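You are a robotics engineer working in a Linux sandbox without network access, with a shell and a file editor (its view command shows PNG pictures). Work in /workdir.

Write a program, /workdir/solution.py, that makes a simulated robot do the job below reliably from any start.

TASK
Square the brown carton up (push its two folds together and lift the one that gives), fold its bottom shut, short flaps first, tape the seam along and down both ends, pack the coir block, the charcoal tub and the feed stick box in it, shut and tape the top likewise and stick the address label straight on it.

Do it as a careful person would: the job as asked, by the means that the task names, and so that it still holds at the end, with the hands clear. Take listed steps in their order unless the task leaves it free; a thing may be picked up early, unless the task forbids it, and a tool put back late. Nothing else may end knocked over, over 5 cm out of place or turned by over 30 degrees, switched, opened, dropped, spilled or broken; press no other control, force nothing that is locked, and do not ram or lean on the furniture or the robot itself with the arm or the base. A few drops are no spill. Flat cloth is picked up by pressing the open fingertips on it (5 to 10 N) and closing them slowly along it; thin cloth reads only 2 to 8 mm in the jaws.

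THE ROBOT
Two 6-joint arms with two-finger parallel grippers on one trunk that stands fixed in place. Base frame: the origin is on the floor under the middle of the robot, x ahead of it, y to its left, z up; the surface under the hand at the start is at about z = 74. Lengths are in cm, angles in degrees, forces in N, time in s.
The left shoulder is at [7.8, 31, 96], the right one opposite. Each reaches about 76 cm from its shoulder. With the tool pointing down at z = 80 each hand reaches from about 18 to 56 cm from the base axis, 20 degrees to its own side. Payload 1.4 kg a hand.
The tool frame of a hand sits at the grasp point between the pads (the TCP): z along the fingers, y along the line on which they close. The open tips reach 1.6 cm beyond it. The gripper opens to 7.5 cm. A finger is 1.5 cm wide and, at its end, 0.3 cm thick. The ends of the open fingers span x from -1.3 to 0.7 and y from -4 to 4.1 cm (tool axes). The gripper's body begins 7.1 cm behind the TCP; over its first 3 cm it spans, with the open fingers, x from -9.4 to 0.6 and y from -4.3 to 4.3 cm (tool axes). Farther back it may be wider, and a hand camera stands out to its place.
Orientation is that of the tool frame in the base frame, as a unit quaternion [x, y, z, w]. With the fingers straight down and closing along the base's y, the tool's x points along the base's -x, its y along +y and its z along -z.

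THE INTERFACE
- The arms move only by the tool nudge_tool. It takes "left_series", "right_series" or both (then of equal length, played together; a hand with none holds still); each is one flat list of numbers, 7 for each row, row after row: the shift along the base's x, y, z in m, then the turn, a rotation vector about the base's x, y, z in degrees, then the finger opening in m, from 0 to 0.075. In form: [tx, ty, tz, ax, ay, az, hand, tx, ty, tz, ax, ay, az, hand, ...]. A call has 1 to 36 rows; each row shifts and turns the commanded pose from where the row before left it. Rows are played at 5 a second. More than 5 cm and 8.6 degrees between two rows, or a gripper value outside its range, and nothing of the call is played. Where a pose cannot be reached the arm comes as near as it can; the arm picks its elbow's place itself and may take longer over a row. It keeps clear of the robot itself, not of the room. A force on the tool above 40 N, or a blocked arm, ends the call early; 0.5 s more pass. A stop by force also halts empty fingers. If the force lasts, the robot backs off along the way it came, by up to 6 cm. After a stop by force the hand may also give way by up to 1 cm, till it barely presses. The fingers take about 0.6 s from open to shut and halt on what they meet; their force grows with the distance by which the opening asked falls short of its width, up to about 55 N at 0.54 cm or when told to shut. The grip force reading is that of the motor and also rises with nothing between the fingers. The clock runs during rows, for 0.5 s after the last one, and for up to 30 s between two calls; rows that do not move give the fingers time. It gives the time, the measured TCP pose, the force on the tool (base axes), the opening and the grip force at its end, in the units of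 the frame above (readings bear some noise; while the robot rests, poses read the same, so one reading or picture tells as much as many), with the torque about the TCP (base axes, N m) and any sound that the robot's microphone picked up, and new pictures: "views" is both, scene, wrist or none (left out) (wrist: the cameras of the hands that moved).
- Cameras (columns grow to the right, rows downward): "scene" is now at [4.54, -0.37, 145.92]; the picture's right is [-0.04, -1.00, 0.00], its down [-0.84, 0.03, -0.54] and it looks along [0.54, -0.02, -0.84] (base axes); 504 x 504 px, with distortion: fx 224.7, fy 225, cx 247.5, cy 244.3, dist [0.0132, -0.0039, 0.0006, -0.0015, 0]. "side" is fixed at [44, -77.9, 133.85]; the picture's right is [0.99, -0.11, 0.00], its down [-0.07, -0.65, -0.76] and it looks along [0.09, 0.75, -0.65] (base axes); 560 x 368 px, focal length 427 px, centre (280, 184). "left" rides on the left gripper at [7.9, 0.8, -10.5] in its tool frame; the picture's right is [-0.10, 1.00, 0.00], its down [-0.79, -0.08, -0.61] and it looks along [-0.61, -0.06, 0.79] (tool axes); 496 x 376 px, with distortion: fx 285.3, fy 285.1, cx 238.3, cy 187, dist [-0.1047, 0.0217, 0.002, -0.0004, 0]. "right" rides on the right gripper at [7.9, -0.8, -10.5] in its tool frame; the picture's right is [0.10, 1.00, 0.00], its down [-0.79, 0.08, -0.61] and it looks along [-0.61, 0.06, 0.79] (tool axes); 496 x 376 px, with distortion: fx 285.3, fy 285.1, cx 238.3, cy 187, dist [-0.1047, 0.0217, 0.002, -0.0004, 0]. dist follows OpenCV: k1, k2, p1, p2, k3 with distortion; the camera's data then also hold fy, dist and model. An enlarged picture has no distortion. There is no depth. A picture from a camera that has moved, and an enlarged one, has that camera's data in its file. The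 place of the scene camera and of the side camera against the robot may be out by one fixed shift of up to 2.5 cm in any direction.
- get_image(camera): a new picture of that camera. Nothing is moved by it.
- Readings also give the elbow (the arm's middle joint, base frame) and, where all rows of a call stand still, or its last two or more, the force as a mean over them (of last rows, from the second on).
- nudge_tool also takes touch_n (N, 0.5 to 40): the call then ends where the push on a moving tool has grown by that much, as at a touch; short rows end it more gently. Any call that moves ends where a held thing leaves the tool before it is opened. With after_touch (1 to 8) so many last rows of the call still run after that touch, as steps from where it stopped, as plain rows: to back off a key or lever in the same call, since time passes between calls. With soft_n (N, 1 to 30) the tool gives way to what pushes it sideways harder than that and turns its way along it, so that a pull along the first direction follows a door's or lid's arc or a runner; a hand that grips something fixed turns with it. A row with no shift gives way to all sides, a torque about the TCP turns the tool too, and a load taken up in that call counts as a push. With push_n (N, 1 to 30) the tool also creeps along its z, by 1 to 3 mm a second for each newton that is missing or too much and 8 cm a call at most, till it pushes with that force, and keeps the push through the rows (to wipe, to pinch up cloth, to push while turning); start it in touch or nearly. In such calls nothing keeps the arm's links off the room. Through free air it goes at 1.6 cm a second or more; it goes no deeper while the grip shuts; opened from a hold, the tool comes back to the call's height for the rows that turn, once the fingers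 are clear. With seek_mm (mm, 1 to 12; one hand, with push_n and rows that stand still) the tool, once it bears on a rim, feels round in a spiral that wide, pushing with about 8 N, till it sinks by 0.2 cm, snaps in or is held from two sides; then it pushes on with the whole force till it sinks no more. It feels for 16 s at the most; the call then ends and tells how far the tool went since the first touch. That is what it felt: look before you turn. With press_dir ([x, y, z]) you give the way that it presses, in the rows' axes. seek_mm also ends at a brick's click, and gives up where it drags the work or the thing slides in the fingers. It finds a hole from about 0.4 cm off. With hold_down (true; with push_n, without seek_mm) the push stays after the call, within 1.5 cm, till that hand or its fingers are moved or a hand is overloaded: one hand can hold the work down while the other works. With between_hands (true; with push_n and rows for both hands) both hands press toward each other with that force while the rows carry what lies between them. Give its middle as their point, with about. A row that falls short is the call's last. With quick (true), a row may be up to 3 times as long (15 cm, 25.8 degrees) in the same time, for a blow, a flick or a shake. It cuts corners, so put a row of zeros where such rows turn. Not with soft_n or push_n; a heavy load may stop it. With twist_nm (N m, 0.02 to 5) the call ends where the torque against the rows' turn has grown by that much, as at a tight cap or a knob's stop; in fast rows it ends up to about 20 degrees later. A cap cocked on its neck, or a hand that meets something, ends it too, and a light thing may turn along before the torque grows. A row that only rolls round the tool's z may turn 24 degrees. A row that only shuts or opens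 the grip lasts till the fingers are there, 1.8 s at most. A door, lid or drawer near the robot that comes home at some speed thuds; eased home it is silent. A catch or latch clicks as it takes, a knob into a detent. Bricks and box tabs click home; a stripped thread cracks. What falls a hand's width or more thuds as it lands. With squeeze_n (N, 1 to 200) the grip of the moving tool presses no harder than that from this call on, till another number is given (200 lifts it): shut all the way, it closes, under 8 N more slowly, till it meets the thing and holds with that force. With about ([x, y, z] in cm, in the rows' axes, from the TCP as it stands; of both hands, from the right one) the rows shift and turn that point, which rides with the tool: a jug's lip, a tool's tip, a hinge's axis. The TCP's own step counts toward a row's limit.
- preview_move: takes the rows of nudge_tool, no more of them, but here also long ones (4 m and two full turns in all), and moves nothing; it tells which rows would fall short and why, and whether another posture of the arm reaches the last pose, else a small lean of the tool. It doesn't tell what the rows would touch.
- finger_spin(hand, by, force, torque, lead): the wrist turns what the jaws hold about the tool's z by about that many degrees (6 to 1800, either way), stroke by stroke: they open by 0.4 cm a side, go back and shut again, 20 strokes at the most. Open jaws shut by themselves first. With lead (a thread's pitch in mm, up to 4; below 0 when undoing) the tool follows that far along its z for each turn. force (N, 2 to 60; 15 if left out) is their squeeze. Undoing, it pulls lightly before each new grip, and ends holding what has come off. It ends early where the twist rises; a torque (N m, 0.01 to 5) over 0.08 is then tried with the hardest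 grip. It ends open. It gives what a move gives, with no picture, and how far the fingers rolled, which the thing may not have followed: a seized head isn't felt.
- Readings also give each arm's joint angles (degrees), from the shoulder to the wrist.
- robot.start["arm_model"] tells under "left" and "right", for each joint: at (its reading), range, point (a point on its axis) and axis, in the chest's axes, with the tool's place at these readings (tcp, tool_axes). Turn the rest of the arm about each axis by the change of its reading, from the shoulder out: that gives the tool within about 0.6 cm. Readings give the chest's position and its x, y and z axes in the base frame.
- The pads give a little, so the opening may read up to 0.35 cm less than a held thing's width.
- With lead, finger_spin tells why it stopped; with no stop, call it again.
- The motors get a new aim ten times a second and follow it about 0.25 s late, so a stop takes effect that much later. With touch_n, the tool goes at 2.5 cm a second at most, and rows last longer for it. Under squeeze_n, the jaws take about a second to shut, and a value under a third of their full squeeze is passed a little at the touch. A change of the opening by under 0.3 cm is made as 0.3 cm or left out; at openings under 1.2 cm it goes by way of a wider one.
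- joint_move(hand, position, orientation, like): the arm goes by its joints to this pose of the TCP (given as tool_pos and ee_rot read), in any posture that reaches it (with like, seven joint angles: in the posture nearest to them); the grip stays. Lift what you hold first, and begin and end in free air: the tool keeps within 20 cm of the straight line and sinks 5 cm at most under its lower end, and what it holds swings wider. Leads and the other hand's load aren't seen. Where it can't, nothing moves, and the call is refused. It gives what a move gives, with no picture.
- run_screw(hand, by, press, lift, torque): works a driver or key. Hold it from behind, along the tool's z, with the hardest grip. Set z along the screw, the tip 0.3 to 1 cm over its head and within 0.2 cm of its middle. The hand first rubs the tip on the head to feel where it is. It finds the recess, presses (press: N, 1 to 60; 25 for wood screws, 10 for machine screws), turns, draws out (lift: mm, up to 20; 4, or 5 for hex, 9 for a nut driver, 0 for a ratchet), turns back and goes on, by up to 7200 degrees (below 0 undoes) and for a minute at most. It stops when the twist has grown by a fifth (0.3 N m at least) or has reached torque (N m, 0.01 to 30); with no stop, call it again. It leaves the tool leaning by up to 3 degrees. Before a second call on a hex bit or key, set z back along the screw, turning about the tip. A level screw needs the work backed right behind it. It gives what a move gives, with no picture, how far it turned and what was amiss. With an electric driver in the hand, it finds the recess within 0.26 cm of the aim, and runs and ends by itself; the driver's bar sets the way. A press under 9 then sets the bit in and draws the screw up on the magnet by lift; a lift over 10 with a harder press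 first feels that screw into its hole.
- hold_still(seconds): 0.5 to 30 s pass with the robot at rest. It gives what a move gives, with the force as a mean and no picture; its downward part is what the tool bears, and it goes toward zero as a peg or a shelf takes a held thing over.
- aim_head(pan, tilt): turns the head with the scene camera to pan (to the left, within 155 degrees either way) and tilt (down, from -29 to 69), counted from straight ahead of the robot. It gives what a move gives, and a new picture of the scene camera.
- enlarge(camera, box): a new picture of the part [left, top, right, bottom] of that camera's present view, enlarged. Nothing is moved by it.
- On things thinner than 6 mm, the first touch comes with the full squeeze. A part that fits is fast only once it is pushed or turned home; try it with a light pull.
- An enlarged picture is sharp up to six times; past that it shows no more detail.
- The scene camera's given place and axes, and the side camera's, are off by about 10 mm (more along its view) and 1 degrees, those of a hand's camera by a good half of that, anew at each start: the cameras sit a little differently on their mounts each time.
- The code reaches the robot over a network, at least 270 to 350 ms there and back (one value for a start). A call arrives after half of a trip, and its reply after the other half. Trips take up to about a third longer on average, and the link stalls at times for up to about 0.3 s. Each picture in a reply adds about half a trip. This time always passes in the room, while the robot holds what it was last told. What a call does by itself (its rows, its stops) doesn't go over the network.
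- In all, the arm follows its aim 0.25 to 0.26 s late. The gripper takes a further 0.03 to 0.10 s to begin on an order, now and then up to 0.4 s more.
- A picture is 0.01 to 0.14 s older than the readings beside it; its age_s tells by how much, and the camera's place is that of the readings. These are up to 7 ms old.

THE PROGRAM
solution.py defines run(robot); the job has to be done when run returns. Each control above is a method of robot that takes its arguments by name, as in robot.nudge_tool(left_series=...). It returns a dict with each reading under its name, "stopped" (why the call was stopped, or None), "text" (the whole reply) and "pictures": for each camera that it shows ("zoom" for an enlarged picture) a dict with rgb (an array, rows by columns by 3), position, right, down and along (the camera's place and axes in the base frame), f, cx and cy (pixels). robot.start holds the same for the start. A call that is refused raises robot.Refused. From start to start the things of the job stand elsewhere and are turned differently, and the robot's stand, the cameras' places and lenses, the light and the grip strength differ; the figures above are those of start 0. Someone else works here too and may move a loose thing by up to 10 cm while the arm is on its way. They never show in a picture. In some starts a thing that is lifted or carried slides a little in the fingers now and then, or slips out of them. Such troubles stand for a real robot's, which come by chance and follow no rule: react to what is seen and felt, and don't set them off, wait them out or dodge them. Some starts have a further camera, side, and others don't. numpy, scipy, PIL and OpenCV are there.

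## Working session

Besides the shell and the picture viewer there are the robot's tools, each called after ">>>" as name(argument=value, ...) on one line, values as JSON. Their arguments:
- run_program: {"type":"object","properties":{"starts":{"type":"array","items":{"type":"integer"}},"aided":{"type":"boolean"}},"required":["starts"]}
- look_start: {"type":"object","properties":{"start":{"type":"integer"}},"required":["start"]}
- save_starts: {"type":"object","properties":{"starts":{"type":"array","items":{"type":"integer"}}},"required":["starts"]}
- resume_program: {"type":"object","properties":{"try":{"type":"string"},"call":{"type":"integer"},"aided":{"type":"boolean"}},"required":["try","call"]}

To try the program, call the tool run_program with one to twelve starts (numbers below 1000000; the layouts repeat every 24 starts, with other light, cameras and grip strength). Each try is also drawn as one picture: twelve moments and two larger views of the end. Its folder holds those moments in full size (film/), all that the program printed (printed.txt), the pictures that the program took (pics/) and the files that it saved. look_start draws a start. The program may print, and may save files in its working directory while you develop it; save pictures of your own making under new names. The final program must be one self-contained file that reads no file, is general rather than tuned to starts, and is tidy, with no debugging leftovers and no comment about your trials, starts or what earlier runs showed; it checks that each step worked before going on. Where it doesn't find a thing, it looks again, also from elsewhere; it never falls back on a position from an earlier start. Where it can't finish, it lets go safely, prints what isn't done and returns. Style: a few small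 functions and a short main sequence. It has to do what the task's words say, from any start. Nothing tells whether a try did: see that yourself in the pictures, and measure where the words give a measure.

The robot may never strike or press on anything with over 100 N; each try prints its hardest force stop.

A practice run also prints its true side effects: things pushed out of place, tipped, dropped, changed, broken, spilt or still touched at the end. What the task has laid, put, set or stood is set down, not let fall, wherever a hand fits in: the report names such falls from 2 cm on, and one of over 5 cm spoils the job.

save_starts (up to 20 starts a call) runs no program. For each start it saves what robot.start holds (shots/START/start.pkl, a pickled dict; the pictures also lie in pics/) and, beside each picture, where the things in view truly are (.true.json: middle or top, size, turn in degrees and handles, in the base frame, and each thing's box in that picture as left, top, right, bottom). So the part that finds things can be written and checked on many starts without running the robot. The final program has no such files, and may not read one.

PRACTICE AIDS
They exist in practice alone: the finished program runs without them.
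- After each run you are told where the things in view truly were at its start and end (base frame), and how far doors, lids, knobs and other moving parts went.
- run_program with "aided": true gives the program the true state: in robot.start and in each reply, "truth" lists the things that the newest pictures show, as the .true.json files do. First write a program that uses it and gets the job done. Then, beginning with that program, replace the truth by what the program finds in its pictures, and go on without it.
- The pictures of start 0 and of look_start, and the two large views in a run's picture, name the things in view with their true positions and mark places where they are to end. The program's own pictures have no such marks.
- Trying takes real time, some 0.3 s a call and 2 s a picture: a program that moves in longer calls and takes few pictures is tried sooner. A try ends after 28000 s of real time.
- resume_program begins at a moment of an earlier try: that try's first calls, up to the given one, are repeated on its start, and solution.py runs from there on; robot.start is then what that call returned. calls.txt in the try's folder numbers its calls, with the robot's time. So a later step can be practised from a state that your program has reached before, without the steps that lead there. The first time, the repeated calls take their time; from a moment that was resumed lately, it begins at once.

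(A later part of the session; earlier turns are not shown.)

```bash
cd /workdir; cat src/b_wshape.py src/d_cal.py src/e_plan.py
```

```text
# ---------------------------------------------------------------- finding things by colour and shape

# Red over green, green over blue and brightness, as logarithms, against the table's grey.
COLOURS = {"plain": [(0, 0, 0), (0, 0, -0.25)], "card": [(0.2, 0.28, -0.1), (0.22, 0.31, -0.7)],
           "rust": [(0.44, 0.44, -0.75), (0.39, 0.72, -0.3)], "yellow": [(0.15, 0.9, 0.05)],
           "green": [(-0.42, 0.26, -0.6)], "dark": [(-0.02, -0.05, -0.8)]}


def tints(rgb):
    red, green, blue = np.moveaxis(np.log(rgb.astype(np.float32) + 3), -1, 0)
    return np.stack([red - green, green - blue, green], -1)


def grey_tint(rgb):
    """The tint of the picture's bright, colourless parts."""
    pixels = rgb[::4, ::4].reshape(-1, 3)
    pixels = pixels[(pixels.max(1) < 250) & (pixels.max(1) > 0.6 * np.percentile(pixels.max(1), 90))]
    tint = tints(pixels if len(pixels) else rgb[0])
    strength = abs(tint[:, :2]).sum(1)
    return np.median(tint[strength <= np.percentile(strength, 40)], 0)


def box_points(low, high):
    return np.array(list(product(*zip(low, high))), float)


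def drum_points(x, y, radius, low, high):
    return np.array([vec(x, y, z) + radius * heading(a) for a in range(0, 360, 20) for z in (low, high)])


def outline(view, points):
    return cv2.convexHull(np.round(view.pixels(points)).astype(np.int32))


def covered(view, balls=(), boxes=()):
    """Marks the pixels that these balls and boxes take up."""
    mask = np.zeros(view.rgb.shape[:2], np.uint8)
    for ball in balls:
        depth = (view.camera.inverse() @ ball[:3])[2]
        if depth > ball[3] + 1.5:
            middle = tuple(int(value) for value in view.pixels(ball[:3]))
            cv2.circle(mask, middle, int(view.focal[0] * (1.15 * ball[3] + 0.4) / depth), 1, -1)
    for pose, half in boxes:
        cv2.fillConvexPoly(mask, outline(view, pose @ box_points(-half - 0.3, half + 0.3)), 1)
    return mask > 0


class Sight:
    """For each colour, how much each pixel of a picture speaks for it (1) or against it (-1)."""

    def __init__(self, view, hidden):
        self.view, self.seen = view, ~hidden
        tint = tints(cv2.GaussianBlur(view.rgb, (0, 0), 0.8)) - view.grey
        tint[..., 2] = tint[..., 2].clip(-0.85, 0.1)
        apart = {name: np.min([np.linalg.norm((tint - shade) * (1, 0.7, 0.3), axis=2) for shade in shades], 0)
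                 for name, shades in COLOURS.items()}
        self.evidence = {name: (np.min([apart[o] for o in apart if o != name], 0) - own).clip(-0.08, 0.08) / 0.08 * self.seen
                         for name, own in apart.items()}

    def paint(self, shape, pose):
        """The part of the picture that the shape takes up, and which of its parts lies at each pixel."""
        hulls = [outline(self.view, pose @ points) for points, _ in shape]
        corners = np.vstack(hulls)[:, 0]
        size = self.view.size.astype(int)
        low = np.clip(corners.min(0) - np.ptp(corners, axis=0) // 8, 0, size - 1)
        high = np.clip(corners.max(0) + np.ptp(corners, axis=0) // 8 + 1, low + 1, size)
        parts = np.zeros((high - low)[::-1], np.uint8)
        for number in np.argsort([-norm(pose @ points.mean(0) - self.view.camera.pos) for points, _ in shape]):
            cv2.fillConvexPoly(parts, hulls[number] - low.astype(np.int32), int(number) + 1)
        return np.s_[low[1]:high[1], low[0]:high[0]], parts

    def score(self, shape, pose):
        window, parts = self.paint(shape, pose)
        return sum(self.evidence[colour][window][parts == number + 1].sum() for number, (_, colour) in enumerate(shape))

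    def quality(self, shape, pose):
        """Near 1 if the shape is in plain view, filled with its colours, and its main colour ends at its outline."""
        window, parts = self.paint(shape, pose)
        shown = self.view.shows(self.view.pixels(pose @ np.vstack([points for points, _ in shape]))).mean()
        seen, area = self.seen[window], 1 + np.count_nonzero(parts) / max(shown, 0.1)
        rim = (cv2.dilate(parts, np.ones((1 + 2 * int(area ** 0.5 / 10),) * 2)) > 0) & (parts == 0) & seen
        spill = self.evidence[shape[0][1]][window][rim].clip(0).sum() / max(1, rim.sum())
        return 2 * self.score(shape, pose) / (np.count_nonzero(parts * seen) + area) - spill

    def refine(self, shape, place, step=1.0):
        """Climbs from (x, y, yaw, z) to where the shape fits best."""
        place, size = np.array(place, float), np.ptp(np.vstack([points for points, _ in shape]), axis=0).max()
        best = self.score(shape, level(*place))
        while step > 0.03:
            trials = [place + step * vec(x, y, 150 * turn / size, 0) for x, y, turn in (*np.eye(3), *-np.eye(3))]
            scores = [self.score(shape, level(*trial)) for trial in trials]
            if max(scores) > best:
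                place, best = trials[np.argmax(scores)], max(scores)
            else:
                step /= 2
        return level(*place)

    def find(self, shape, yaws, allowed, z=TABLE, least=0.35):
        """The shape's best fit among the patches of its main colour, or None."""
        main = np.vstack([points for points, colour in shape if colour == shape[0][1]])
        middle, size = (main.min(0) + main.max(0)) / 2, np.ptp(main, axis=0).max()
        pixels = np.argwhere(self.evidence[shape[0][1]][::3, ::3] > 0.3)[:, ::-1] * 3.0
        if not len(pixels):
            return None
        points = self.view.on_plane(pixels, Z * (z + middle[2]))[self.view.rays(pixels)[:, 2] < -0.15, :2]
        cells, counts = np.unique(np.round(points / (size / 4)), axis=0, return_counts=True)
        cells = np.unique(np.vstack([cells[counts > 3] + step for step in product((-1, 0, 1), repeat=2)]), axis=0)
        spots = [vec(*cell * size / 4, z) for cell in cells]
        places = [vec(*(spot - rot(Z, yaw) @ middle)[:2], yaw, z) for spot in spots if allowed(spot) for yaw in yaws]
        places.sort(key=lambda place: -self.quality(shape, level(*place)))
        poses = []
        while places and len(poses) < 8:
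            poses.append(self.refine(shape, places[0], size / 10))
            places = [place for place in places[1:] if norm(place[:2] - poses[-1].pos[:2]) > size / 2
                      or abs(wrap(place[2] - bearing(poses[-1].axes[:, 0]))) > 40 and len(poses) < 2]
        poses = [pose for pose in poses if allowed(pose @ middle) and self.quality(shape, pose) > least
                 and (len(yaws) == 1 or abs(wrap(bearing(pose.axes[:, 0]) - np.array(yaws))).min() < 30)]
        return max(poses, key=lambda pose: self.quality(shape, pose), default=None)
# ---------------------------------------------------------------- calibration on the flat carton

FLAT_MIDDLE = vec(0, -7.5, 1)
FLAT_EDGES = Edges([edge for s in (-1, 1) for edge in (
    ((12.7 * s, -24.5, 1.25), (12.7 * s, -5, 1.25), (s, 0, 0)),
    ((12.7 * s, -3, 0.3), (12.7 * s, 10, 0.3), (s, 0, 0)),
    ((6 * s, 10.7, 0.5), (11.5 * s, 10.7, 0.5), Y),
    ((6 * s, -25.7, 1.2), (11.5 * s, -25.7, 1.2), -Y),
    ((0.3 * s, 11.1, 0.6), (4 * s, 11.1, 0.6), Y),
    ((0.3 * s, -26.1, 1.1), (4 * s, -26.1, 1.1), -Y))])
ARM_SPREAD = vec(1, 1.5, 1.5, 5, 3, 4, 2, 2, 1.5, 1, 1, 1, 0.5, 0.5, 0.5)
HEAD_SPREAD = vec(1.5, 1.5, 1.5, 1, 1, 1)


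def looking_pose(hand, eye, target, fingers_side):
    """The tool pose that puts the hand's camera at eye, with the target just above the fingers."""
    down = tool_axes(target - eye, fingers_side)
    axes = np.column_stack([-down[:, 1], down[:, 0], down[:, 2]]) @ rot(X, -11)
    return Pose(eye, axes) @ hand_camera(hand).inverse()


def looking_poses(space, hand, middle, count):
    """Poses for looking at a point on the table that differ as much as can be in the wrist's joints."""
    arm, boxes, other, options = space.rig.arms[hand], space.boxes(), space.other(hand), []
    for back, aside, height, side in product((-24, -14, -4, 4), range(-22, 23, 11), (26, 33), range(0, 360, 30)):
        pose = looking_pose(hand, middle + vec(back, aside, height), middle, heading(side))
        q, margin = arm.joints(pose)
        if (margin > 8 and q[1] > -15 and q[2] < 135 and abs(q[4]) < 60 and (pose @ hand_camera(hand)).pos[0] > 21
                and space.room(hand, pose, boxes, OPEN, other) > 1.5 and boxes.gaps(space.balls(hand, pose)).min() > 7):
            options.append((q, pose))
    if not options:
        return []
    weight = vec(1, 0.5, 0.5, 1, 1, 0.5)
    chosen = [min(options, key=lambda o: o[1].axes[2, 2] + abs(o[0][5]) / 300)]
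    while len(chosen) < min(count, len(options)):
        chosen.append(max(options, key=lambda o: min(norm((o[0] - c[0]) * weight) for c in chosen)))
    ordered = chosen[:1]
    while len(ordered) < len(chosen):
        left = [c for c in chosen if not any(c is o for o in ordered)]
        ordered.append(min(left, key=lambda c: norm(c[0] - ordered[-1][0])))
    return [pose for _, pose in ordered]


class Survey:
    """Fits the errors of both arms and of the head to pictures of the flat carton."""

    def __init__(self, rig, carton):
        self.rig, self.matches = rig, []
        self.eye = rig.whole.nominal.pos
        self.start = vec(*carton.pos[:2], bearing(carton.axes[:, 0]))
        self.spread = np.concatenate([ARM_SPREAD, ARM_SPREAD, HEAD_SPREAD, (4, 4, 4)])
        self.values = np.zeros(len(self.spread))
        self.apply(self.values)

    def apply(self, values):
        for arm, errors in zip(self.rig.arms.values(), (values[:15], values[15:30])):
            arm.set_errors(errors)
        self.rig.head = Pose(values[30:33]) @ Pose().turned(from_rotvec(values[33:36]), self.eye)
        self.carton = level(*(self.start + values[36:]))

    def misfit(self, values):
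        self.apply(values)
        parts = [values / self.spread]
        for hand, arm in self.rig.arms.items():
            for q in self.anchors(hand):
                parts.append((arm.pose_at(q).pos - tool_pose(hand, q).pos) / 0.7)
        for match in self.matches:
            self.rig.locate(match.view)
            pixels = match.misfit(self.carton) / match.scale
            parts.append(0.25 * np.sign(pixels) * np.sqrt(np.log1p(pixels ** 2)))
        return np.concatenate(parts)

    @staticmethod
    def anchors(hand):
        """Postures with the hand straight down, where the readings place the fingertips well."""
        return [joints_for(hand, Pose((x, y * SIDE[hand], 80), DOWN))[0] for x, y in ((32, 32), (32, 8), (48, 20))]

    def solve(self):
        self.values = least_squares(self.misfit, self.values, x_scale=self.spread, max_nfev=12).x
        self.apply(self.values)

    def add(self, view, reach):
        """Takes a picture into the fit, if it shows enough of the carton's outline."""
        edges, own = FLAT_EDGES, np.zeros(6)
        pose = lambda x: Pose(x[:3]) @ self.carton.turned(from_rotvec(x[3:]), view.camera.pos)
        shift = best_shift(view, edges, self.carton, reach)
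        for window in (18, 10, 5, 3):
            match = Match(view, edges, pose(own), window, shift)
            own = least_squares(lambda x: np.r_[match.misfit(pose(x)), x[:3] / 2, x[3:] / 4], own,
                                loss="cauchy", f_scale=window / 6).x
            shift = (0, 0)
        if (abs(match.misfit(pose(own))) < 1).sum() < 70:
            return False
        self.matches.append(match)
        for match.scale in (20.0, 1.5):
            self.solve()
        return True


def find_mount(arm, views):
    """Where the hand's camera sits on its mount, from the fingertips in its pictures."""
    tips, view = fingertips([v.rgb for v in views]), copy.copy(views[0])

    def misfit(shift):
        view.camera = view.nominal + shift
        return (view.pixels([(0.6, -3.9, 1.6), (0.6, 3.9, 1.6)]) - tips).ravel()
    fit = least_squares(misfit, np.zeros(3))
    if abs(fit.fun).max() < 4 and norm(fit.x) < 3:
        arm.mount = fit.x




def fit_flat(view, pose):
    """The flat carton's pose by its edges in one picture, and how many points bear it out."""
    change, at = np.zeros(3), lambda change: pose @ level(*change, 0)
    shift = best_shift(view, FLAT_EDGES, pose, 27)
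    for window in (18, 10, 5, 4):
        match = Match(view, FLAT_EDGES, at(change), window, shift)
        change = least_squares(lambda x: np.r_[match.misfit(at(x)), x], change, loss="cauchy", f_scale=window / 5).x
        shift = (0, 0)
    return at(change), (abs(match.misfit(at(change))) < 2).sum()

# ---------------------------------------------------------------- keeping clear of things

FINGER = np.array([(x, y, z, r) for xs, y, z, r in (
    ((0.45, -0.15), 0.1, 1.38, 0.22), ((0.35, -0.9), 0.15, 0.5, 0.33), ((0.3, -0.9, -2.1), 0.25, -0.6, 0.4),
    ((0.15, -1.6, -3.3), 0.45, -2, 0.55), ((-0.1, -2.6, -5), 0.8, -3.5, 0.8),
    ((-0.4, -3, -5.5, -8.2), 1.2, -5.2, 1.15)) for x in xs])
PALM = np.array([(x, y, -7.25, 1.15) for x in (-0.2, -3.1, -6, -8.9) for y in (-2.9, 0, 2.9)]
                + [(-4.4, 0, -10.5, 3.1), (-4.4, 0, -13.5, 3.1), (1, 0, -11, 1.6), (4.5, 0, -11.5, 1.6),
                   (8.2, -1.3, -11.8, 2), (8.2, 1.3, -11.8, 2)])
LINK_RADII = vec(3.3, 3.3, 3.3, 4.1, 4.1, 4.3, 4, 4, 4, 4, 5, 4, 4, 4)
STAND = [(Pose((-3, 0, 70)), vec(17, 45, 19.3)), (Pose((0, 0, 120)), vec(5, 5, 32))]


def carried(pose, balls):
    return np.column_stack([pose @ balls[:, :3], balls[:, 3]])


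def hand_balls(width):
    finger = FINGER + (0, width / 2, 0, 0)
    return np.vstack([finger, finger * (1, -1, 1, 1), PALM])


def link_balls(arm, q):
    shoulder, elbow, joint, centre, _ = arm_links(arm.hand, q + arm.offsets)
    motor = unit(cross(centre - joint, heading(q[0] + 90)))
    points = [centre + 6 * motor, centre + 3.5 * motor, (centre + joint) / 2 + 4.5 * motor, centre, (centre + joint) / 2,
              *np.linspace(joint, elbow, 6), *np.linspace(elbow, shoulder, 6)[1:4]]
    return np.column_stack([arm.base @ points, LINK_RADII])


def ball_gap(these, those):
    apart = np.linalg.norm(these[:, None, :3] - those[None, :, :3], axis=2)
    return (apart - these[:, 3:] - those[:, 3]).min()


class Boxes:
    """Obstacles, each a pose and its half sizes."""

    def __init__(self, boxes):
        self.pos = np.array([pose.pos for pose, _ in boxes])[:, None]
        self.axes = np.array([pose.axes for pose, _ in boxes])
        self.half = np.array([half for _, half in boxes])[:, None]

    def gaps(self, balls):
        out = abs((balls[:, :3] - self.pos) @ self.axes) - self.half
        return (np.linalg.norm(np.maximum(out, 0), axis=2) + np.minimum(out.max(2), 0)).min(0) - balls[:, 3]


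def tool_turns(max_tilt=90, step=15, about=-Z):
    """Tool axes that point within max_tilt of a direction, with the camera on every side."""
    frame = tool_axes(about, X if abs(about[0]) < 0.9 else Z)
    return [frame @ rot(heading(side), tilt) @ rot(Z, roll)
            for tilt in np.arange(0, max_tilt + 1, step)
            for side in np.linspace(0, 360, max(1, round(360 * sin(tilt) / step)), endpoint=False)
            for roll in np.arange(0, 360, 1.5 * step)]


def stopovers(first, last):
    """Joint angles to try on the way from one posture to another: none, then the arm raised, then any nearby."""
    inside = lambda q: np.clip(q, JOINT_LOW + 10, JOINT_HIGH - 10)
    yield first
    for lift in (10, 20, 30, 42):
        for q in (first, last):
            yield inside(q + vec(0, -1, 0, 1, 0, 0) * min(lift, q[1] + 15))
    random = np.random.default_rng(0)
    for attempt in range(500):
        spread = vec(12, 12, 12, 18, 18, 18) * min(0.4 + attempt / 50, 2.5)
        yield inside(first + (last - first) * random.uniform(-0.1, 1.1) + spread * random.normal(size=6) - (0, 12, 0, -8, 0, 0))


class Space:
    """Knows what stands in the room, rates hand poses by the room they leave and finds ways between them."""

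    def __init__(self, rig):
        self.rig, self.stand = rig, Boxes(STAND)
        self.things = {"table": [(Pose((90, 0, TABLE - 20)), vec(80, 120, 20))]}
        self.loads = {hand: np.zeros((0, 4)) for hand in SIDE}

    def boxes(self, without=(), more=()):
        return Boxes([box for name, boxes in self.things.items() if name not in without for box in boxes] + list(more))

    def balls(self, hand, pose=None, width=None, q=None, load=True):
        pose = pose or self.rig.aim(hand)
        width = self.rig.width(hand) if width is None else width
        q = self.rig.arms[hand].joints(pose)[0] if q is None else q
        return np.vstack([carried(pose, np.vstack([hand_balls(width), self.loads[hand][:None if load else 0]])),
                          link_balls(self.rig.arms[hand], q)])

    def other(self, hand):
        return self.balls("left" if hand == "right" else "right")

    def room(self, hand, pose, boxes, width=None, other=None, touch=None):
        """The least of the pose's margins, in cm; touch = (point, radius) marks the part that is meant to touch."""
        q, margin = self.rig.arms[hand].joints(pose)
        if margin < 0:
            return margin / 5
        balls = self.balls(hand, pose, width, q)
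        gaps = boxes.gaps(balls)
        if touch is not None:
            gaps += 3 * np.clip(1.5 - np.linalg.norm(balls[:, :3] - touch[0], axis=1) / touch[1], 0, 1)
        apart = 9 if other is None else ball_gap(balls, other) - 1.5
        return min(margin / 5, gaps.min(), self.stand.gaps(balls[:-2]).min() - 1.5, apart)

    @staticmethod
    def best(options, rooms, what, cost=lambda option: 0, enough=2.0, least=0.2):
        """The option with the most room for its cost; rooms(option) yields its margins one by one."""
        chosen, top = None, -np.inf
        for option in sorted(options, key=cost):
            price, room = cost(option), enough
            if enough - price <= top:
                break
            for margin in rooms(option):
                room = min(room, margin)
                if room < least or room - price <= top:
                    break
            else:
                chosen, top = option, room - price
        if chosen is None:
            raise Failed("found no way to " + what)
        return chosen

    def way(self, hand, goal, width=None):
        """A free way by the joints from where the hand is to the goal."""
        arm, start, boxes, other = self.rig.arms[hand], self.rig.aim(hand), self.boxes(), self.other(hand)
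        room = lambda pose: self.room(hand, pose, boxes, width, other)
        ends = [(pose, room(pose)) for pose in (start, goal)]

        def leg(a, b):
            poses = [arm.pose_at(q) for q in np.linspace(a, b, int(abs(b - a).max() / 4) + 2)[1:]]
            needed = lambda pose: min(1.8, *(at - 0.15 + 0.12 * norm(pose.pos - end.pos) for end, at in ends))
            return poses if all(room(pose) >= needed(pose) for pose in poses[::-1]) else None

        first, last = arm.joints(start)[0], arm.joints(goal)[0]
        trees = [[(first, [])], [(last, [])]]
        for middle in stopovers(first, last):
            links = []
            for tree in trees:
                q, path = min(tree, key=lambda node: norm(node[0] - middle))
                links.append(leg(q, middle))
                if links[-1]:
                    tree.append((middle, path + links[-1]))
            if all(links):
                return trees[0][-1][1] + trees[1][-1][1][-2::-1] + [goal]
        raise Failed("found no free way for the %s hand" % hand)

    def travel(self, hand, goal, width=None, speed=4.5, rest=0):
        """Takes the hand to the goal; its opening changes on the way, where there is the most room."""
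        before = self.rig.width(hand)
        way = self.way(hand, goal, before if width is None else max(before, width))
        legs = [(way, width, rest)]
        if width is not None and abs(width - before) > 0.5:
            boxes = self.boxes()
            rooms = [min(4, boxes.gaps(self.balls(hand, pose)).min()) for pose in [self.rig.aim(hand)] + way[:-1]]
            split = int(np.argmax(rooms))
            legs = [(way[:split], None, 0), (way[split:], width, rest)]
        for poses, grip, rows in legs:
            if poses:
                self.rig.move({hand: poses}, speed=speed, grip=grip, rest=rows)
        if self.rig.pose(hand).gap(goal)[0] > 3:
            raise Failed("the %s hand did not get where it was sent" % hand)

    def withdraw(self, hand):
        """Takes a hand out of a tight place, upwards or back along its fingers, whichever is freer."""
        start, boxes, ways = self.rig.pose(hand), self.boxes(), []
        room = lambda pose: self.room(hand, pose, boxes)
        for direction in (Z, -start.axes[:, 2], unit(Z - start.axes[:, 2])):
            ways.append([start])
            while room(ways[-1][-1]) < 2 and len(ways[-1]) < 14 and self.rig.arms[hand].joints(ways[-1][-1])[1] > 3:
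                ways[-1].append(ways[-1][-1] + direction * 1.5)
        self.rig.move({hand: max(ways, key=lambda way: sum(min(0.3, room(pose)) - 0.4 for pose in way) + room(way[-1]))}, speed=1.5)
```

```bash
cd /workdir; cat src/f_carton.py src/g_a_things.py src/g_job.py src/g_look.py src/g_see.py
```

```text
# ---------------------------------------------------------------- the carton

LENGTH, WIDTH, HEIGHT, CARD = 22.0, 15.0, 10.2, 0.3
LONG, SHORT = ("front", "back"), ("left", "right")
BOTTOM, TOP = -1, 1
CUBE = np.array([(x, y, z) for x in (-1, 1) for y in (-1, 1) for z in (-1, 1)])


class Carton:
    """Its own x runs from bottom to top, y from the right wall to the left one, z from the front wall to the back."""

    def __init__(self, pose, angle=2.0, flaps=None):
        self.pose, self.angle = pose, angle
        self.flaps = dict(flaps or {(wall, end): 0.0 for wall in LONG + SHORT for end in (BOTTOM, TOP)})

    def changed(self, pose=None, angle=None, flaps=()):
        return Carton(pose or self.pose, self.angle if angle is None else angle, {**self.flaps, **dict(flaps)})

    def wall(self, name):
        """The middle of a wall's inner face, with x to the top and z outwards."""
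        slant = WIDTH / 2 * vec(0, -cos(self.angle), sin(self.angle))
        across = vec(0, sin(self.angle), cos(self.angle))
        middle, out = {"front": (0 * Z, -Z), "back": (2 * slant, Z), "left": (slant + Y * LENGTH / 2, across),
                       "right": (slant - Y * LENGTH / 2, -across)}[name]
        return self.pose @ Pose(middle + Z * CARD, np.column_stack([X, cross(out, X), out]))

    def flap(self, name, end, angle=None):
        """The middle of a flap's crease, with x along the flap to its free edge and z outwards."""
        angle = self.flaps[name, end] if angle is None else angle
        crease = HEIGHT / 2 - (0.4 if name in SHORT else 0)
        return self.wall(name) @ placed(vec(end * crease, 0, CARD / 2), rot(Z, 90 - 90 * end) @ rot(Y, angle), Z * CARD / 2)

    def panels(self):
        panels = {}
        for name, span, depth in [(name, LENGTH, 7.6) for name in LONG] + [(name, WIDTH, 7.6) for name in SHORT]:
            height = HEIGHT / 2 - (0.4 if name in SHORT else 0)
            panels[name] = self.wall(name) @ Pose(Z * CARD / 2), vec(height, (span + CARD) / 2, CARD / 2)
            for end in (BOTTOM, TOP):
                panels[name, end] = (self.flap(name, end) @ Pose((depth / 2, 0, CARD / 2)),
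                                     vec(depth / 2, span / 2 - 0.35, CARD / 2))
        return panels

    def boxes(self, without=()):
        return [box for name, box in self.panels().items() if name not in without]

    def balls(self):
        grid = np.array(list(product(np.linspace(-1, 1, 3), np.linspace(-1, 1, 7), [0])))
        return np.vstack([carried(pose, np.column_stack([grid * half, grid[:, 2] + 0.3])) for pose, half in self.boxes()])

    def corners(self):
        return np.vstack([pose @ (CUBE * half) for pose, half in self.boxes()])

    def middle(self):
        return (self.wall("front").pos + self.wall("back").pos) / 2

    def moved(self, x, y, yaw, tip, lift=0.0):
        """The carton with its middle over (x, y), tipped away from the robot by `tip` degrees and resting on the table."""
        turned = self.changed(Pose(axes=rot(Z, yaw) @ rot(Y, tip)))
        shift = vec(x, y, TABLE + lift) - vec(*turned.middle()[:2], turned.corners()[:, 2].min())
        return turned.changed(turned.pose + shift)

    def stance(self):
        """Where its middle is, how it is turned and how far it is tipped."""
        yaw = bearing(self.pose.axes[:, 1]) - 90
        up = rot(Z, -yaw) @ self.pose.axes[:, 2]
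        return vec(*self.middle()[:2], yaw, wrap(np.degrees(np.arctan2(up[0], up[2])) - 135) + 135)


# ---------------------------------------------------------------- the other things

COIR, FEED, TUB, GUN, LABEL = "coir block", "feed stick box", "charcoal tub", "tape gun", "address label"
SIZES = {COIR: vec(10, 5.2, 3.6), FEED: vec(8.5, 4.8, 3), TUB: vec(5.2, 5.2, 5.6)}
ROLL, ROLLER = vec(3.75, 0.95, 2.9), vec(14.2, -5.1, 3)
LABEL_HALF = vec(5.7, 3.8, 0)

# How a thing looks, how it may be turned, the height of its frame, the boxes that it takes up, and its upper edges.
Kind = namedtuple("Kind", "shape yaws z boxes rim")


def rim_of(*parts):
    """The edges round the upper faces of boxes and drums."""
    loops = [cv2.convexHull(np.float32(part[:, :2]))[:, 0] @ np.eye(2, 3) + Z * part[:, 2].max() for part in parts]
    return Edges([(a, b, cross(b - a, Z)) for loop in loops for a, b in zip(loop, np.roll(loop, -1, 0))])


def good_kind(name, shape, yaws=range(0, 180, 30)):
    return Kind(shape, yaws, TABLE, [(Pose(Z * SIZES[name][2] / 2), SIZES[name] / 2)],
                rim_of(np.vstack([points for points, _ in shape])))


GUN_SHAPE = [(drum_points(*ROLL[:2], 5.4, 0.4, 5.4), "rust"), (drum_points(*ROLL[:2], 3.8, 5.4, 5.6), "green"),
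             (box_points((-15.3, -2.8, 1.4), (-2.2, -0.6, 4.6)), "green")]
KINDS = {
    COIR: good_kind(COIR, [(box_points((low, -2.6, 0), (high, 2.6, 3.6)), colour)
                           for low, high, colour in ((-5, -2.7, "rust"), (2.7, 5, "rust"), (-2.7, 2.7, "plain"))]),
    FEED: good_kind(FEED, [(box_points((-4.25, -2.4, 0), (4.25, 2.4, 3)), "yellow")]),
    TUB: good_kind(TUB, [(drum_points(0, 0, 2.6, 0, 5.6), "dark")], [0]),
    GUN: Kind(GUN_SHAPE, range(-30, 91, 30), TABLE,
              [(Pose(ROLL, rot(Z, angle)), vec(5, 2.1, 2.9)) for angle in (0, 45, 90, 135)]
              + [(Pose((-8.75, -1.7, 3)), vec(6.55, 1.1, 1.6)), (Pose((13.5, -4.3, 2.9)), vec(2, 2, 2.9))],
              rim_of(*(points for points, _ in GUN_SHAPE))),
    LABEL: Kind([(box_points((-3.3, -6, -7.5), (8.5, 6, 0)), "dark"), (box_points(-LABEL_HALF, LABEL_HALF), "plain")],
                range(-45, 46, 30), TABLE + 7.5, [(Pose((2.6, 0, -3.75)), vec(5.9, 6, 3.75))],
                rim_of(box_points(-LABEL_HALF, LABEL_HALF)))}
FLAT = Kind([(box_points((-12.7, -26, 0), (12.7, 11, 0.8)), "card")], range(-60, 61, 20), TABLE, [], FLAT_EDGES)


# ---------------------------------------------------------------- the job's state

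PARK = {"left": Pose((24, 42, 99), DOWN), "right": Pose((20, -57, 100), rot(Z, -45) @ DOWN)}


def other_hand(hand):
    return "left" if hand == "right" else "right"


def touching(point, axes, normal, width=SHUT):
    """The pose with these axes whose fingertips just touch the plane through a point."""
    pose = placed(point, axes, TIP)
    balls = carried(pose, hand_balls(width)[:2 * len(FINGER)])
    return pose - normal * ((balls[:, :3] - point) @ normal - balls[:, 3]).min()


def drawn_back(pose, distance):
    return pose @ Pose(-Z * distance)


class Job:
    """The robot and what it knows of the things."""

    def __init__(self, robot):
        self.rig = Rig(robot)
        self.space = Space(self.rig)
        self.places, self.held, self.turned, self.edge = {}, {}, set(), 19.0
        self.carton, self.seen, self.taped = None, None, set()

    def expect(self, carton):
        self.carton = carton
        self.space.things["carton"] = carton.boxes()

    def put(self, name, pose):
        self.places[name] = pose
        self.space.things[name] = [(pose @ box, half) for box, half in KINDS[name].boxes]

    def hold(self, hand, name, grip, balls):
        """Notes that a hand has taken a thing; grip is the tool's pose in the thing's frame."""
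        self.space.things.pop(name, None)
        self.held[hand] = name, grip
        self.space.loads[hand] = carried(grip.inverse(), balls)

    def release(self, hand):
        self.held.pop(hand, None)
        self.space.loads[hand] = np.zeros((0, 4))

    def around(self, carton, without=(), more=()):
        """The obstacles, with the carton as given."""
        return self.space.boxes(["carton"], carton.boxes(without) + list(more))

    def park(self, *hands):
        for hand in hands or SIDE:
            if self.rig.read(hand).gap(PARK[hand])[0] > 4:
                self.space.travel(hand, self.rig.arms[hand].true(PARK[hand]))

    def pinch(self, hand):
        if not 0.12 < self.rig.set_grip(hand, SHUT) < 0.6:
            raise Failed("the %s hand did not get hold of the flap" % hand)

    def press(self, hand, pose, force, at=TIP):
        return self.rig.arms[hand].pressing(pose, force, at)

    def hidden(self, view, point, carton=True):
        """Marks where the arms or the carton may stand between the camera and a point."""
        nearer = lambda at: norm(at - view.camera.pos) < norm(point - view.camera.pos) + 1
        balls = np.vstack([self.space.balls(hand, self.rig.pose(hand), load=False) for hand in SIDE])
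        boxes = self.space.things.get("carton", []) if carton else []
        return covered(view, [ball for ball in balls if nearer(ball[:3])], [box for box in boxes if nearer(box[0].pos)])


# ---------------------------------------------------------------- looking round

def around_point(point, radius):
    return point + CUBE * (radius, radius, 3)


def views_of(job, middle, radius):
    """Pictures of a part of the table: from the head, again with the arms parked, then from the hands."""
    yield job.rig.zoom(around_point(middle, radius))
    job.park()
    yield job.rig.zoom(around_point(middle, radius + 10))
    for hand in SIDE:
        for pose in looking_poses(job.space, hand, middle, 2):
            job.space.travel(hand, pose, rest=1)
            yield job.rig.look(hand)
        job.park(hand)


def spot(job, view, kind, middle, radius, least=0.35):
    """The pose of a thing that a picture shows on the table within the radius, or None."""
    allowed = lambda at: norm((at - middle)[:2]) < radius and job.edge - 2 < at[0] < job.edge + 46
    return Sight(view, job.hidden(view, middle, kind is not FLAT)).find(kind.shape, kind.yaws, allowed, kind.z, least)


def search(job, kind, middle, radius, what):
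    for view in views_of(job, middle, radius):
        pose = spot(job, view, kind, middle, radius)
        if pose:
            return pose
    raise Failed("the %s is not to be seen" % what)


def locate(job, name, middle=None, radius=14):
    """Looks for a thing round where it was, and then more closely where it is found."""
    pose = search(job, KINDS[name], job.places[name].pos if middle is None else middle, radius, name)
    if radius > 20:
        pose = search(job, KINDS[name], pose.pos, 18 if name == GUN else 12, name)
    job.put(name, pose)


def rim_strength(view, seen, rim, blur):
    """A function that tells how well the rim of a thing in some pose lies on the picture's edges, from 0 to 1."""
    tint = cv2.split(cv2.GaussianBlur(tints(view.rgb), (0, 0), blur))

    def strength(pose):
        at, normal = rim.in_view(view, pose)
        shown = view.shows(at, 2 * blur) & (sample(seen, at, 0) > 0)
        across = at[shown, None] + blur * normal[shown, None] * vec(-1.5, 0, 1.5)[:, None]
        steps = np.linalg.norm([np.diff(sample(channel, across)) for channel in tint], axis=0).sum(1) ** 2
        return (steps / (steps + 0.02)).sum() / (0.7 * len(steps) + 0.3 * len(at))
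    return strength


def look_again(job, view, kind, before):
    """The pose in which a new picture shows a thing, or None if it has been moved."""
    seen = np.uint8(~job.hidden(view, before.pos, kind is not FLAT))
    per_cm, pose = view.focal[0] / norm(view.camera.pos - before.pos), before
    turn = 40 * (len(kind.yaws) > 1) / np.ptp(kind.rim.points, axis=0).max()
    for step, reach in ((0.4, 14), (0.2, 3), (0.08, 2)):
        strength = rim_strength(view, seen, kind.rim, max(1, 0.4 * step * per_cm))
        moves = step * np.array(list(product(range(-reach, reach + 1), range(-reach, reach + 1), {-2 * turn, 0, 2 * turn})))
        pose = max((pose @ level(*move, 0) for move in moves), key=lambda pose: strength(pose) - norm(pose.pos - before.pos) / 80)
    return pose if strength(pose) > 0.3 and pose.gap(before)[0] < 1.7 else None


def confirm(job, hand, name):
    """Checks from the approaching hand that a thing still lies there, and gives the small shift that it sees."""
    before = job.places[name]
    pose = look_again(job, job.rig.look(hand), KINDS[name], before)
    if pose is None:
        raise Failed("the %s was not under the hand" % name)
    job.put(name, pose)
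    return pose @ before.inverse()


def table_edge(sight, flat):
    """Where the table begins, as far as the robot's stand lets it be seen."""
    xs = np.arange(19.5, flat.pos[0], 0.25)
    pixels = sight.view.pixels([[(x, y, TABLE) for y in range(-55, 10)] for x in xs])
    table = (sample(sight.evidence["plain"], pixels) > 0).mean(1) > 0.2
    return xs[np.argmax(np.convolve(table, np.ones(8), "valid"))]


def poster_box(sight, edge):
    """The poster as a wall, from the step in brightness at its foot."""
    bright, line = tints(sight.view.rgb)[..., 2], np.outer(np.linspace(-19, 19, 40), Y)

    def step(pose):
        before, behind = (sight.view.pixels(pose @ (line + X * depth)) for depth in (-0.7, 0.9))
        plain = np.minimum(*(sample(sight.evidence["plain"], pixels) for pixels in (before, behind))) > 0
        return ((sample(bright, behind) - sample(bright, before)).clip(-0.15, 0.15) * plain).mean()
    foot = max((level(*place) for place in product(np.arange(edge + 36, edge + 58, 0.7), (-25, -15, -5), range(-30, 31, 2))),
               key=step)
    return foot @ Pose(axes=rot(Y, 15)) @ Pose((10, 0, 12)), vec(10, 30, 18)


def look_round(job):
    """Finds the flat carton, the table's edge, the poster and all the things."""
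    flat = search(job, FLAT, vec(42, -22, TABLE), 28, "carton")
    job.seen = Carton(flat)
    job.expect(job.seen)
    view = job.rig.zoom(around_point(vec(52, -18, TABLE), 42))
    sight = Sight(view, job.hidden(view, flat.pos, False))
    job.edge = table_edge(sight, flat)
    job.space.things["poster"] = [poster_box(sight, job.edge)]
    for name in KINDS:
        middle = vec(job.edge + 20, flat.pos[1] + (-35 if name == GUN else 24), TABLE)
        pose = spot(job, view, KINDS[name], middle, 30)
        job.put(name, pose) if pose else locate(job, name, middle, 30)


def calibrate(job):
    """Both hands and the head look at the flat carton, which tells how far their readings are off."""
    rig, space = job.rig, job.space
    survey = Survey(rig, job.carton.pose)
    look_from_head = lambda: rig.zoom(survey.carton @ (FLAT_MIDDLE + CUBE * (16, 23, 1)))
    survey.add(look_from_head(), 45)
    for hand in ("right", "left"):
        views = []
        for pose in looking_poses(space, hand, survey.carton @ FLAT_MIDDLE, 7):
            space.travel(hand, pose, rest=2)
            views.append(rig.look(hand))
            find_mount(rig.arms[hand], views)
            survey.add(rig.locate(views[-1]), 66 if len(views) < 3 else 36)
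        job.park(hand)
    flat, count = fit_flat(look_from_head(), survey.carton)
    if count < 70 or flat.gap(survey.carton)[0] > 0.3 or len(survey.matches) < 10:
        raise Failed("the carton did not lie still, or was hard to see")


def get_to_know(job):
    job.rig.move(PARK, speed=4)
    job.rig.face_table()
    look_round(job)
    calibrate(job)
    look_round(job)
    job.homes = dict(job.places)


# ---------------------------------------------------------------- seeing the opened carton

class Likeness:
    """Rates a carton by how well its faces, drawn into a picture, meet the card's colour and the edges there."""

    def __init__(self, sight, table_from, shrink):
        self.view, self.shrink, eye = sight.view, shrink, sight.view.camera.pos
        small = lambda image: cv2.resize(np.float32(image), None, fx=1 / shrink, fy=1 / shrink, interpolation=cv2.INTER_AREA)
        self.seen, self.per_cm = small(sight.seen) > 0.99, self.view.focal[0] / shrink / 70
        grid = np.moveaxis(np.indices(self.seen.shape)[::-1], 0, -1)
        self.rays = np.float32(self.view.rays((grid + 0.5) * shrink - 0.5))
        on_table = eye[0] + self.rays[..., 0] * (TABLE - eye[2]) / self.rays[..., 2] > table_from
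        card = -small(np.max([sight.evidence[colour] for colour in ("plain", "yellow", "green")], 0))
        self.card = np.where(on_table & (small(sight.evidence["dark"]) < 0), card, card.clip(None, 0))
        self.lit = ((small(tints(self.view.rgb))[..., 2] - self.view.grey[2] + 0.5) / 0.2).clip(-1, 1) * (self.card > 0.3)
        tint = cv2.GaussianBlur(small(tints(self.view.rgb) * (1.5, 1.5, 1)), (0, 0), 0.7)
        steps = [np.linalg.norm(np.roll(tint, 2, axis) - np.roll(tint, -1, axis), axis=2) for axis in (0, 1)]
        self.edges = [(step / (np.hypot(*steps) + 0.1) - 0.25) * self.seen / 3 for step in steps]

    def draw(self, carton):
        """The number of the panel that is seen at each pixel."""
        faces, depths = np.zeros(self.seen.shape, np.uint8), np.full(self.seen.shape, 1e3, np.float32)
        boxes, camera = carton.boxes(), self.view.camera
        corners = np.array([pose @ (half * [(1, 1, 0), (1, -1, 0), (-1, -1, 0), (-1, 1, 0)]) for pose, half in boxes])
        pixels, ranges = (self.view.pixels(corners) + 0.5) / self.shrink - 0.5, (camera.inverse() @ corners)[..., 2]
        for number, (pose, _) in enumerate(boxes):
            low, high = (np.clip(end(pixels[number], 0), 0, min(faces.shape) - 1).astype(int) for end in (np.min, np.max))
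            window = np.s_[low[1]:high[1] + 2, low[0]:high[0] + 2]
            inside = cv2.fillConvexPoly(0 * faces[window], np.int32((pixels[number] - low) * 16), 1, shift=4) > 0
            normal = np.float32(pose.axes[:, 2] / ((pose.pos - camera.pos) @ pose.axes[:, 2]))
            depth = 1 / (self.rays[window] @ normal).clip(*np.float32([1 / ranges[number].max(), 1 / ranges[number].min()]))
            inside &= depth < depths[window] - 0.02
            faces[window][inside], depths[window][inside] = number + 1, depth[inside]
        return faces

    def shading(self, carton, faces):
        """Where the brightness is as it should be (1) or not (-1): only outer faces that look upwards are bright."""
        shades = [np.clip((pose.axes[2, 2] - 0.35) / 0.3, -1, 1) if (self.view.camera.pos - pose.pos) @ pose.axes[:, 2] > 0
                  else -1 for pose, _ in carton.boxes()]
        return np.float32([0] + shades)[faces] * self.lit

    def score(self, carton):
        faces = self.draw(carton)
        edges = sum(self.edges[axis][np.roll(faces, 2, axis) != np.roll(faces, -1, axis)].sum() for axis in (0, 1))
        return (self.card[faces > 0].sum() + 0.4 * self.shading(carton, faces).sum()) / self.per_cm ** 2 + 2 * edges / self.per_cm

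    def quality(self, carton):
        """Near 1 if card, rightly shaded, fills the carton's outline and ends there."""
        faces, band = self.draw(carton), np.ones((2 * int(self.per_cm) + 1,) * 2, np.uint8)
        inside = np.uint8(faces > 0)
        share = lambda part, wrong: (wrong[part > 0] > 0.3).sum() / (20 + (part * self.seen).sum())
        return (1 - share(inside - cv2.erode(inside, band), -self.card) - share(cv2.dilate(inside, band) - inside, self.card)
                - share(inside, -self.shading(carton, faces)))


def climb(rate, carton, step, least_step, flaps=()):
    """Tries small changes of the carton's place, its walls' angle and these flaps, and keeps what rates better."""
    random, best = np.random.default_rng(0), rate(carton)
    while step > least_step:
        change = step * random.normal(size=4 + len(flaps)) * (random.random(4 + len(flaps)) < 2 / (4 + len(flaps)))
        if change.any():
            trial = carton.changed(angle=np.clip(carton.angle + 5 * change[3], 2, 120),
                                   flaps={flap: carton.flaps[flap] + 10 * turn for flap, turn in zip(flaps, change[4:])})
            trial = trial.moved(*carton.stance() + change[:4] * (1, 1, 5, 0))
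            score = rate(trial)
            carton, best, step = (trial, score, step) if score > best else (carton, best, step * 0.985)
    return carton


def fit_carton_to(coarse, fine, guess, shut):
    """Fits the carton's place, the angle of its walls and the flaps that show at its upper end."""
    end = {90: BOTTOM, 270: TOP}.get(90 * round(guess.stance()[3] / 90))
    walls = () if end in (None, *shut) else LONG + SHORT * all(guess.flaps[wall, end] < 20 for wall in LONG)
    flaps = [(wall, end) for wall in walls]
    doubt = lambda carton: sum(min(2.5, abs(carton.flaps[flap] - guess.flaps[flap]) / 8) for flap in flaps)
    rough, exact = (lambda carton, likeness=likeness: likeness.score(carton) - doubt(carton) for likeness in (coarse, fine))
    carton = climb(rough, guess, 2, 0.2)
    for flap in flaps * 2:
        carton = max((carton.changed(flaps={flap: angle}) for angle in np.arange(-12, 103, 3.0)), key=exact)
        carton = climb(exact, carton, 0.25, 0.15)
    return climb(exact, carton, 0.4, 0.04, flaps)


def carton_likenesses(job, radius):
    view = job.rig.zoom(around_point(job.carton.middle(), radius))
    balls = np.vstack([job.space.balls(hand, job.rig.pose(hand)) for hand in SIDE])
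    sight = Sight(view, covered(view, balls, [box for name in (COIR, GUN) for box in job.space.things.get(name, [])]))
    return Likeness(sight, job.edge, 3), Likeness(sight, job.edge, 1.5)


def other_guesses(job, coarse):
    """The likeliest states of a carton that is not as expected: moved, toppled, or not changed as it was meant to be."""
    states = [(job.carton, 0), (job.seen, 0)]
    if job.carton.stance()[3] < 45:
        states += [(job.carton.changed(angle=angle), 0) for angle in (2, 20, 40, 62, 86)]
    else:
        states += [(job.carton, -90), (job.carton, 90)]
    for state, toppled in states:
        x, y, yaw, tip = state.stance()
        places = product(x + np.arange(-16, 17, 4), y + np.arange(-16, 17, 4), yaw + vec(-15, 0, 15))
        guess = max((state.moved(*place, 90 * round(tip / 90) + toppled) for place in places), key=coarse.score)
        guess = climb(coarse.score, guess, 2, 0.4)
        yield coarse.score(guess) - abs(toppled) / 6, guess


def carton_nearby(job):
    """The expected carton, or the same one elsewhere if the picture clearly says so; the hands may hide much of it."""
    coarse = carton_likenesses(job, 24)[0]
    carton = climb(coarse.score, job.carton, 3, 0.3)
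    moved = abs(carton.corners() - job.carton.corners()).max() > 1.5
    return carton if moved and coarse.score(carton) > coarse.score(job.carton) + 25 else job.carton


def confirm_carton(job):
    if carton_nearby(job) is not job.carton:
        raise Failed("the carton was not under the hands")


def see_carton(job, shut=None):
    """Parks the hands and finds how the carton stands; they stay where they are if they hold one end shut."""
    if shut is None:
        job.expect(carton_nearby(job))
        job.park()
    coarse, fine = carton_likenesses(job, 21)
    carton = fit_carton_to(coarse, fine, job.carton, job.taped | {shut})
    if fine.quality(carton) < 0.75 and shut is None:
        job.expect(max(other_guesses(job, carton_likenesses(job, 36)[0]), key=lambda guess: guess[0])[1])
        coarse, fine = carton_likenesses(job, 21)
        carton = fit_carton_to(coarse, fine, job.carton, job.taped)
    if fine.quality(carton) < 0.6:
        raise Failed("the carton is not to be made out")
    job.seen = carton
    job.expect(carton)
```

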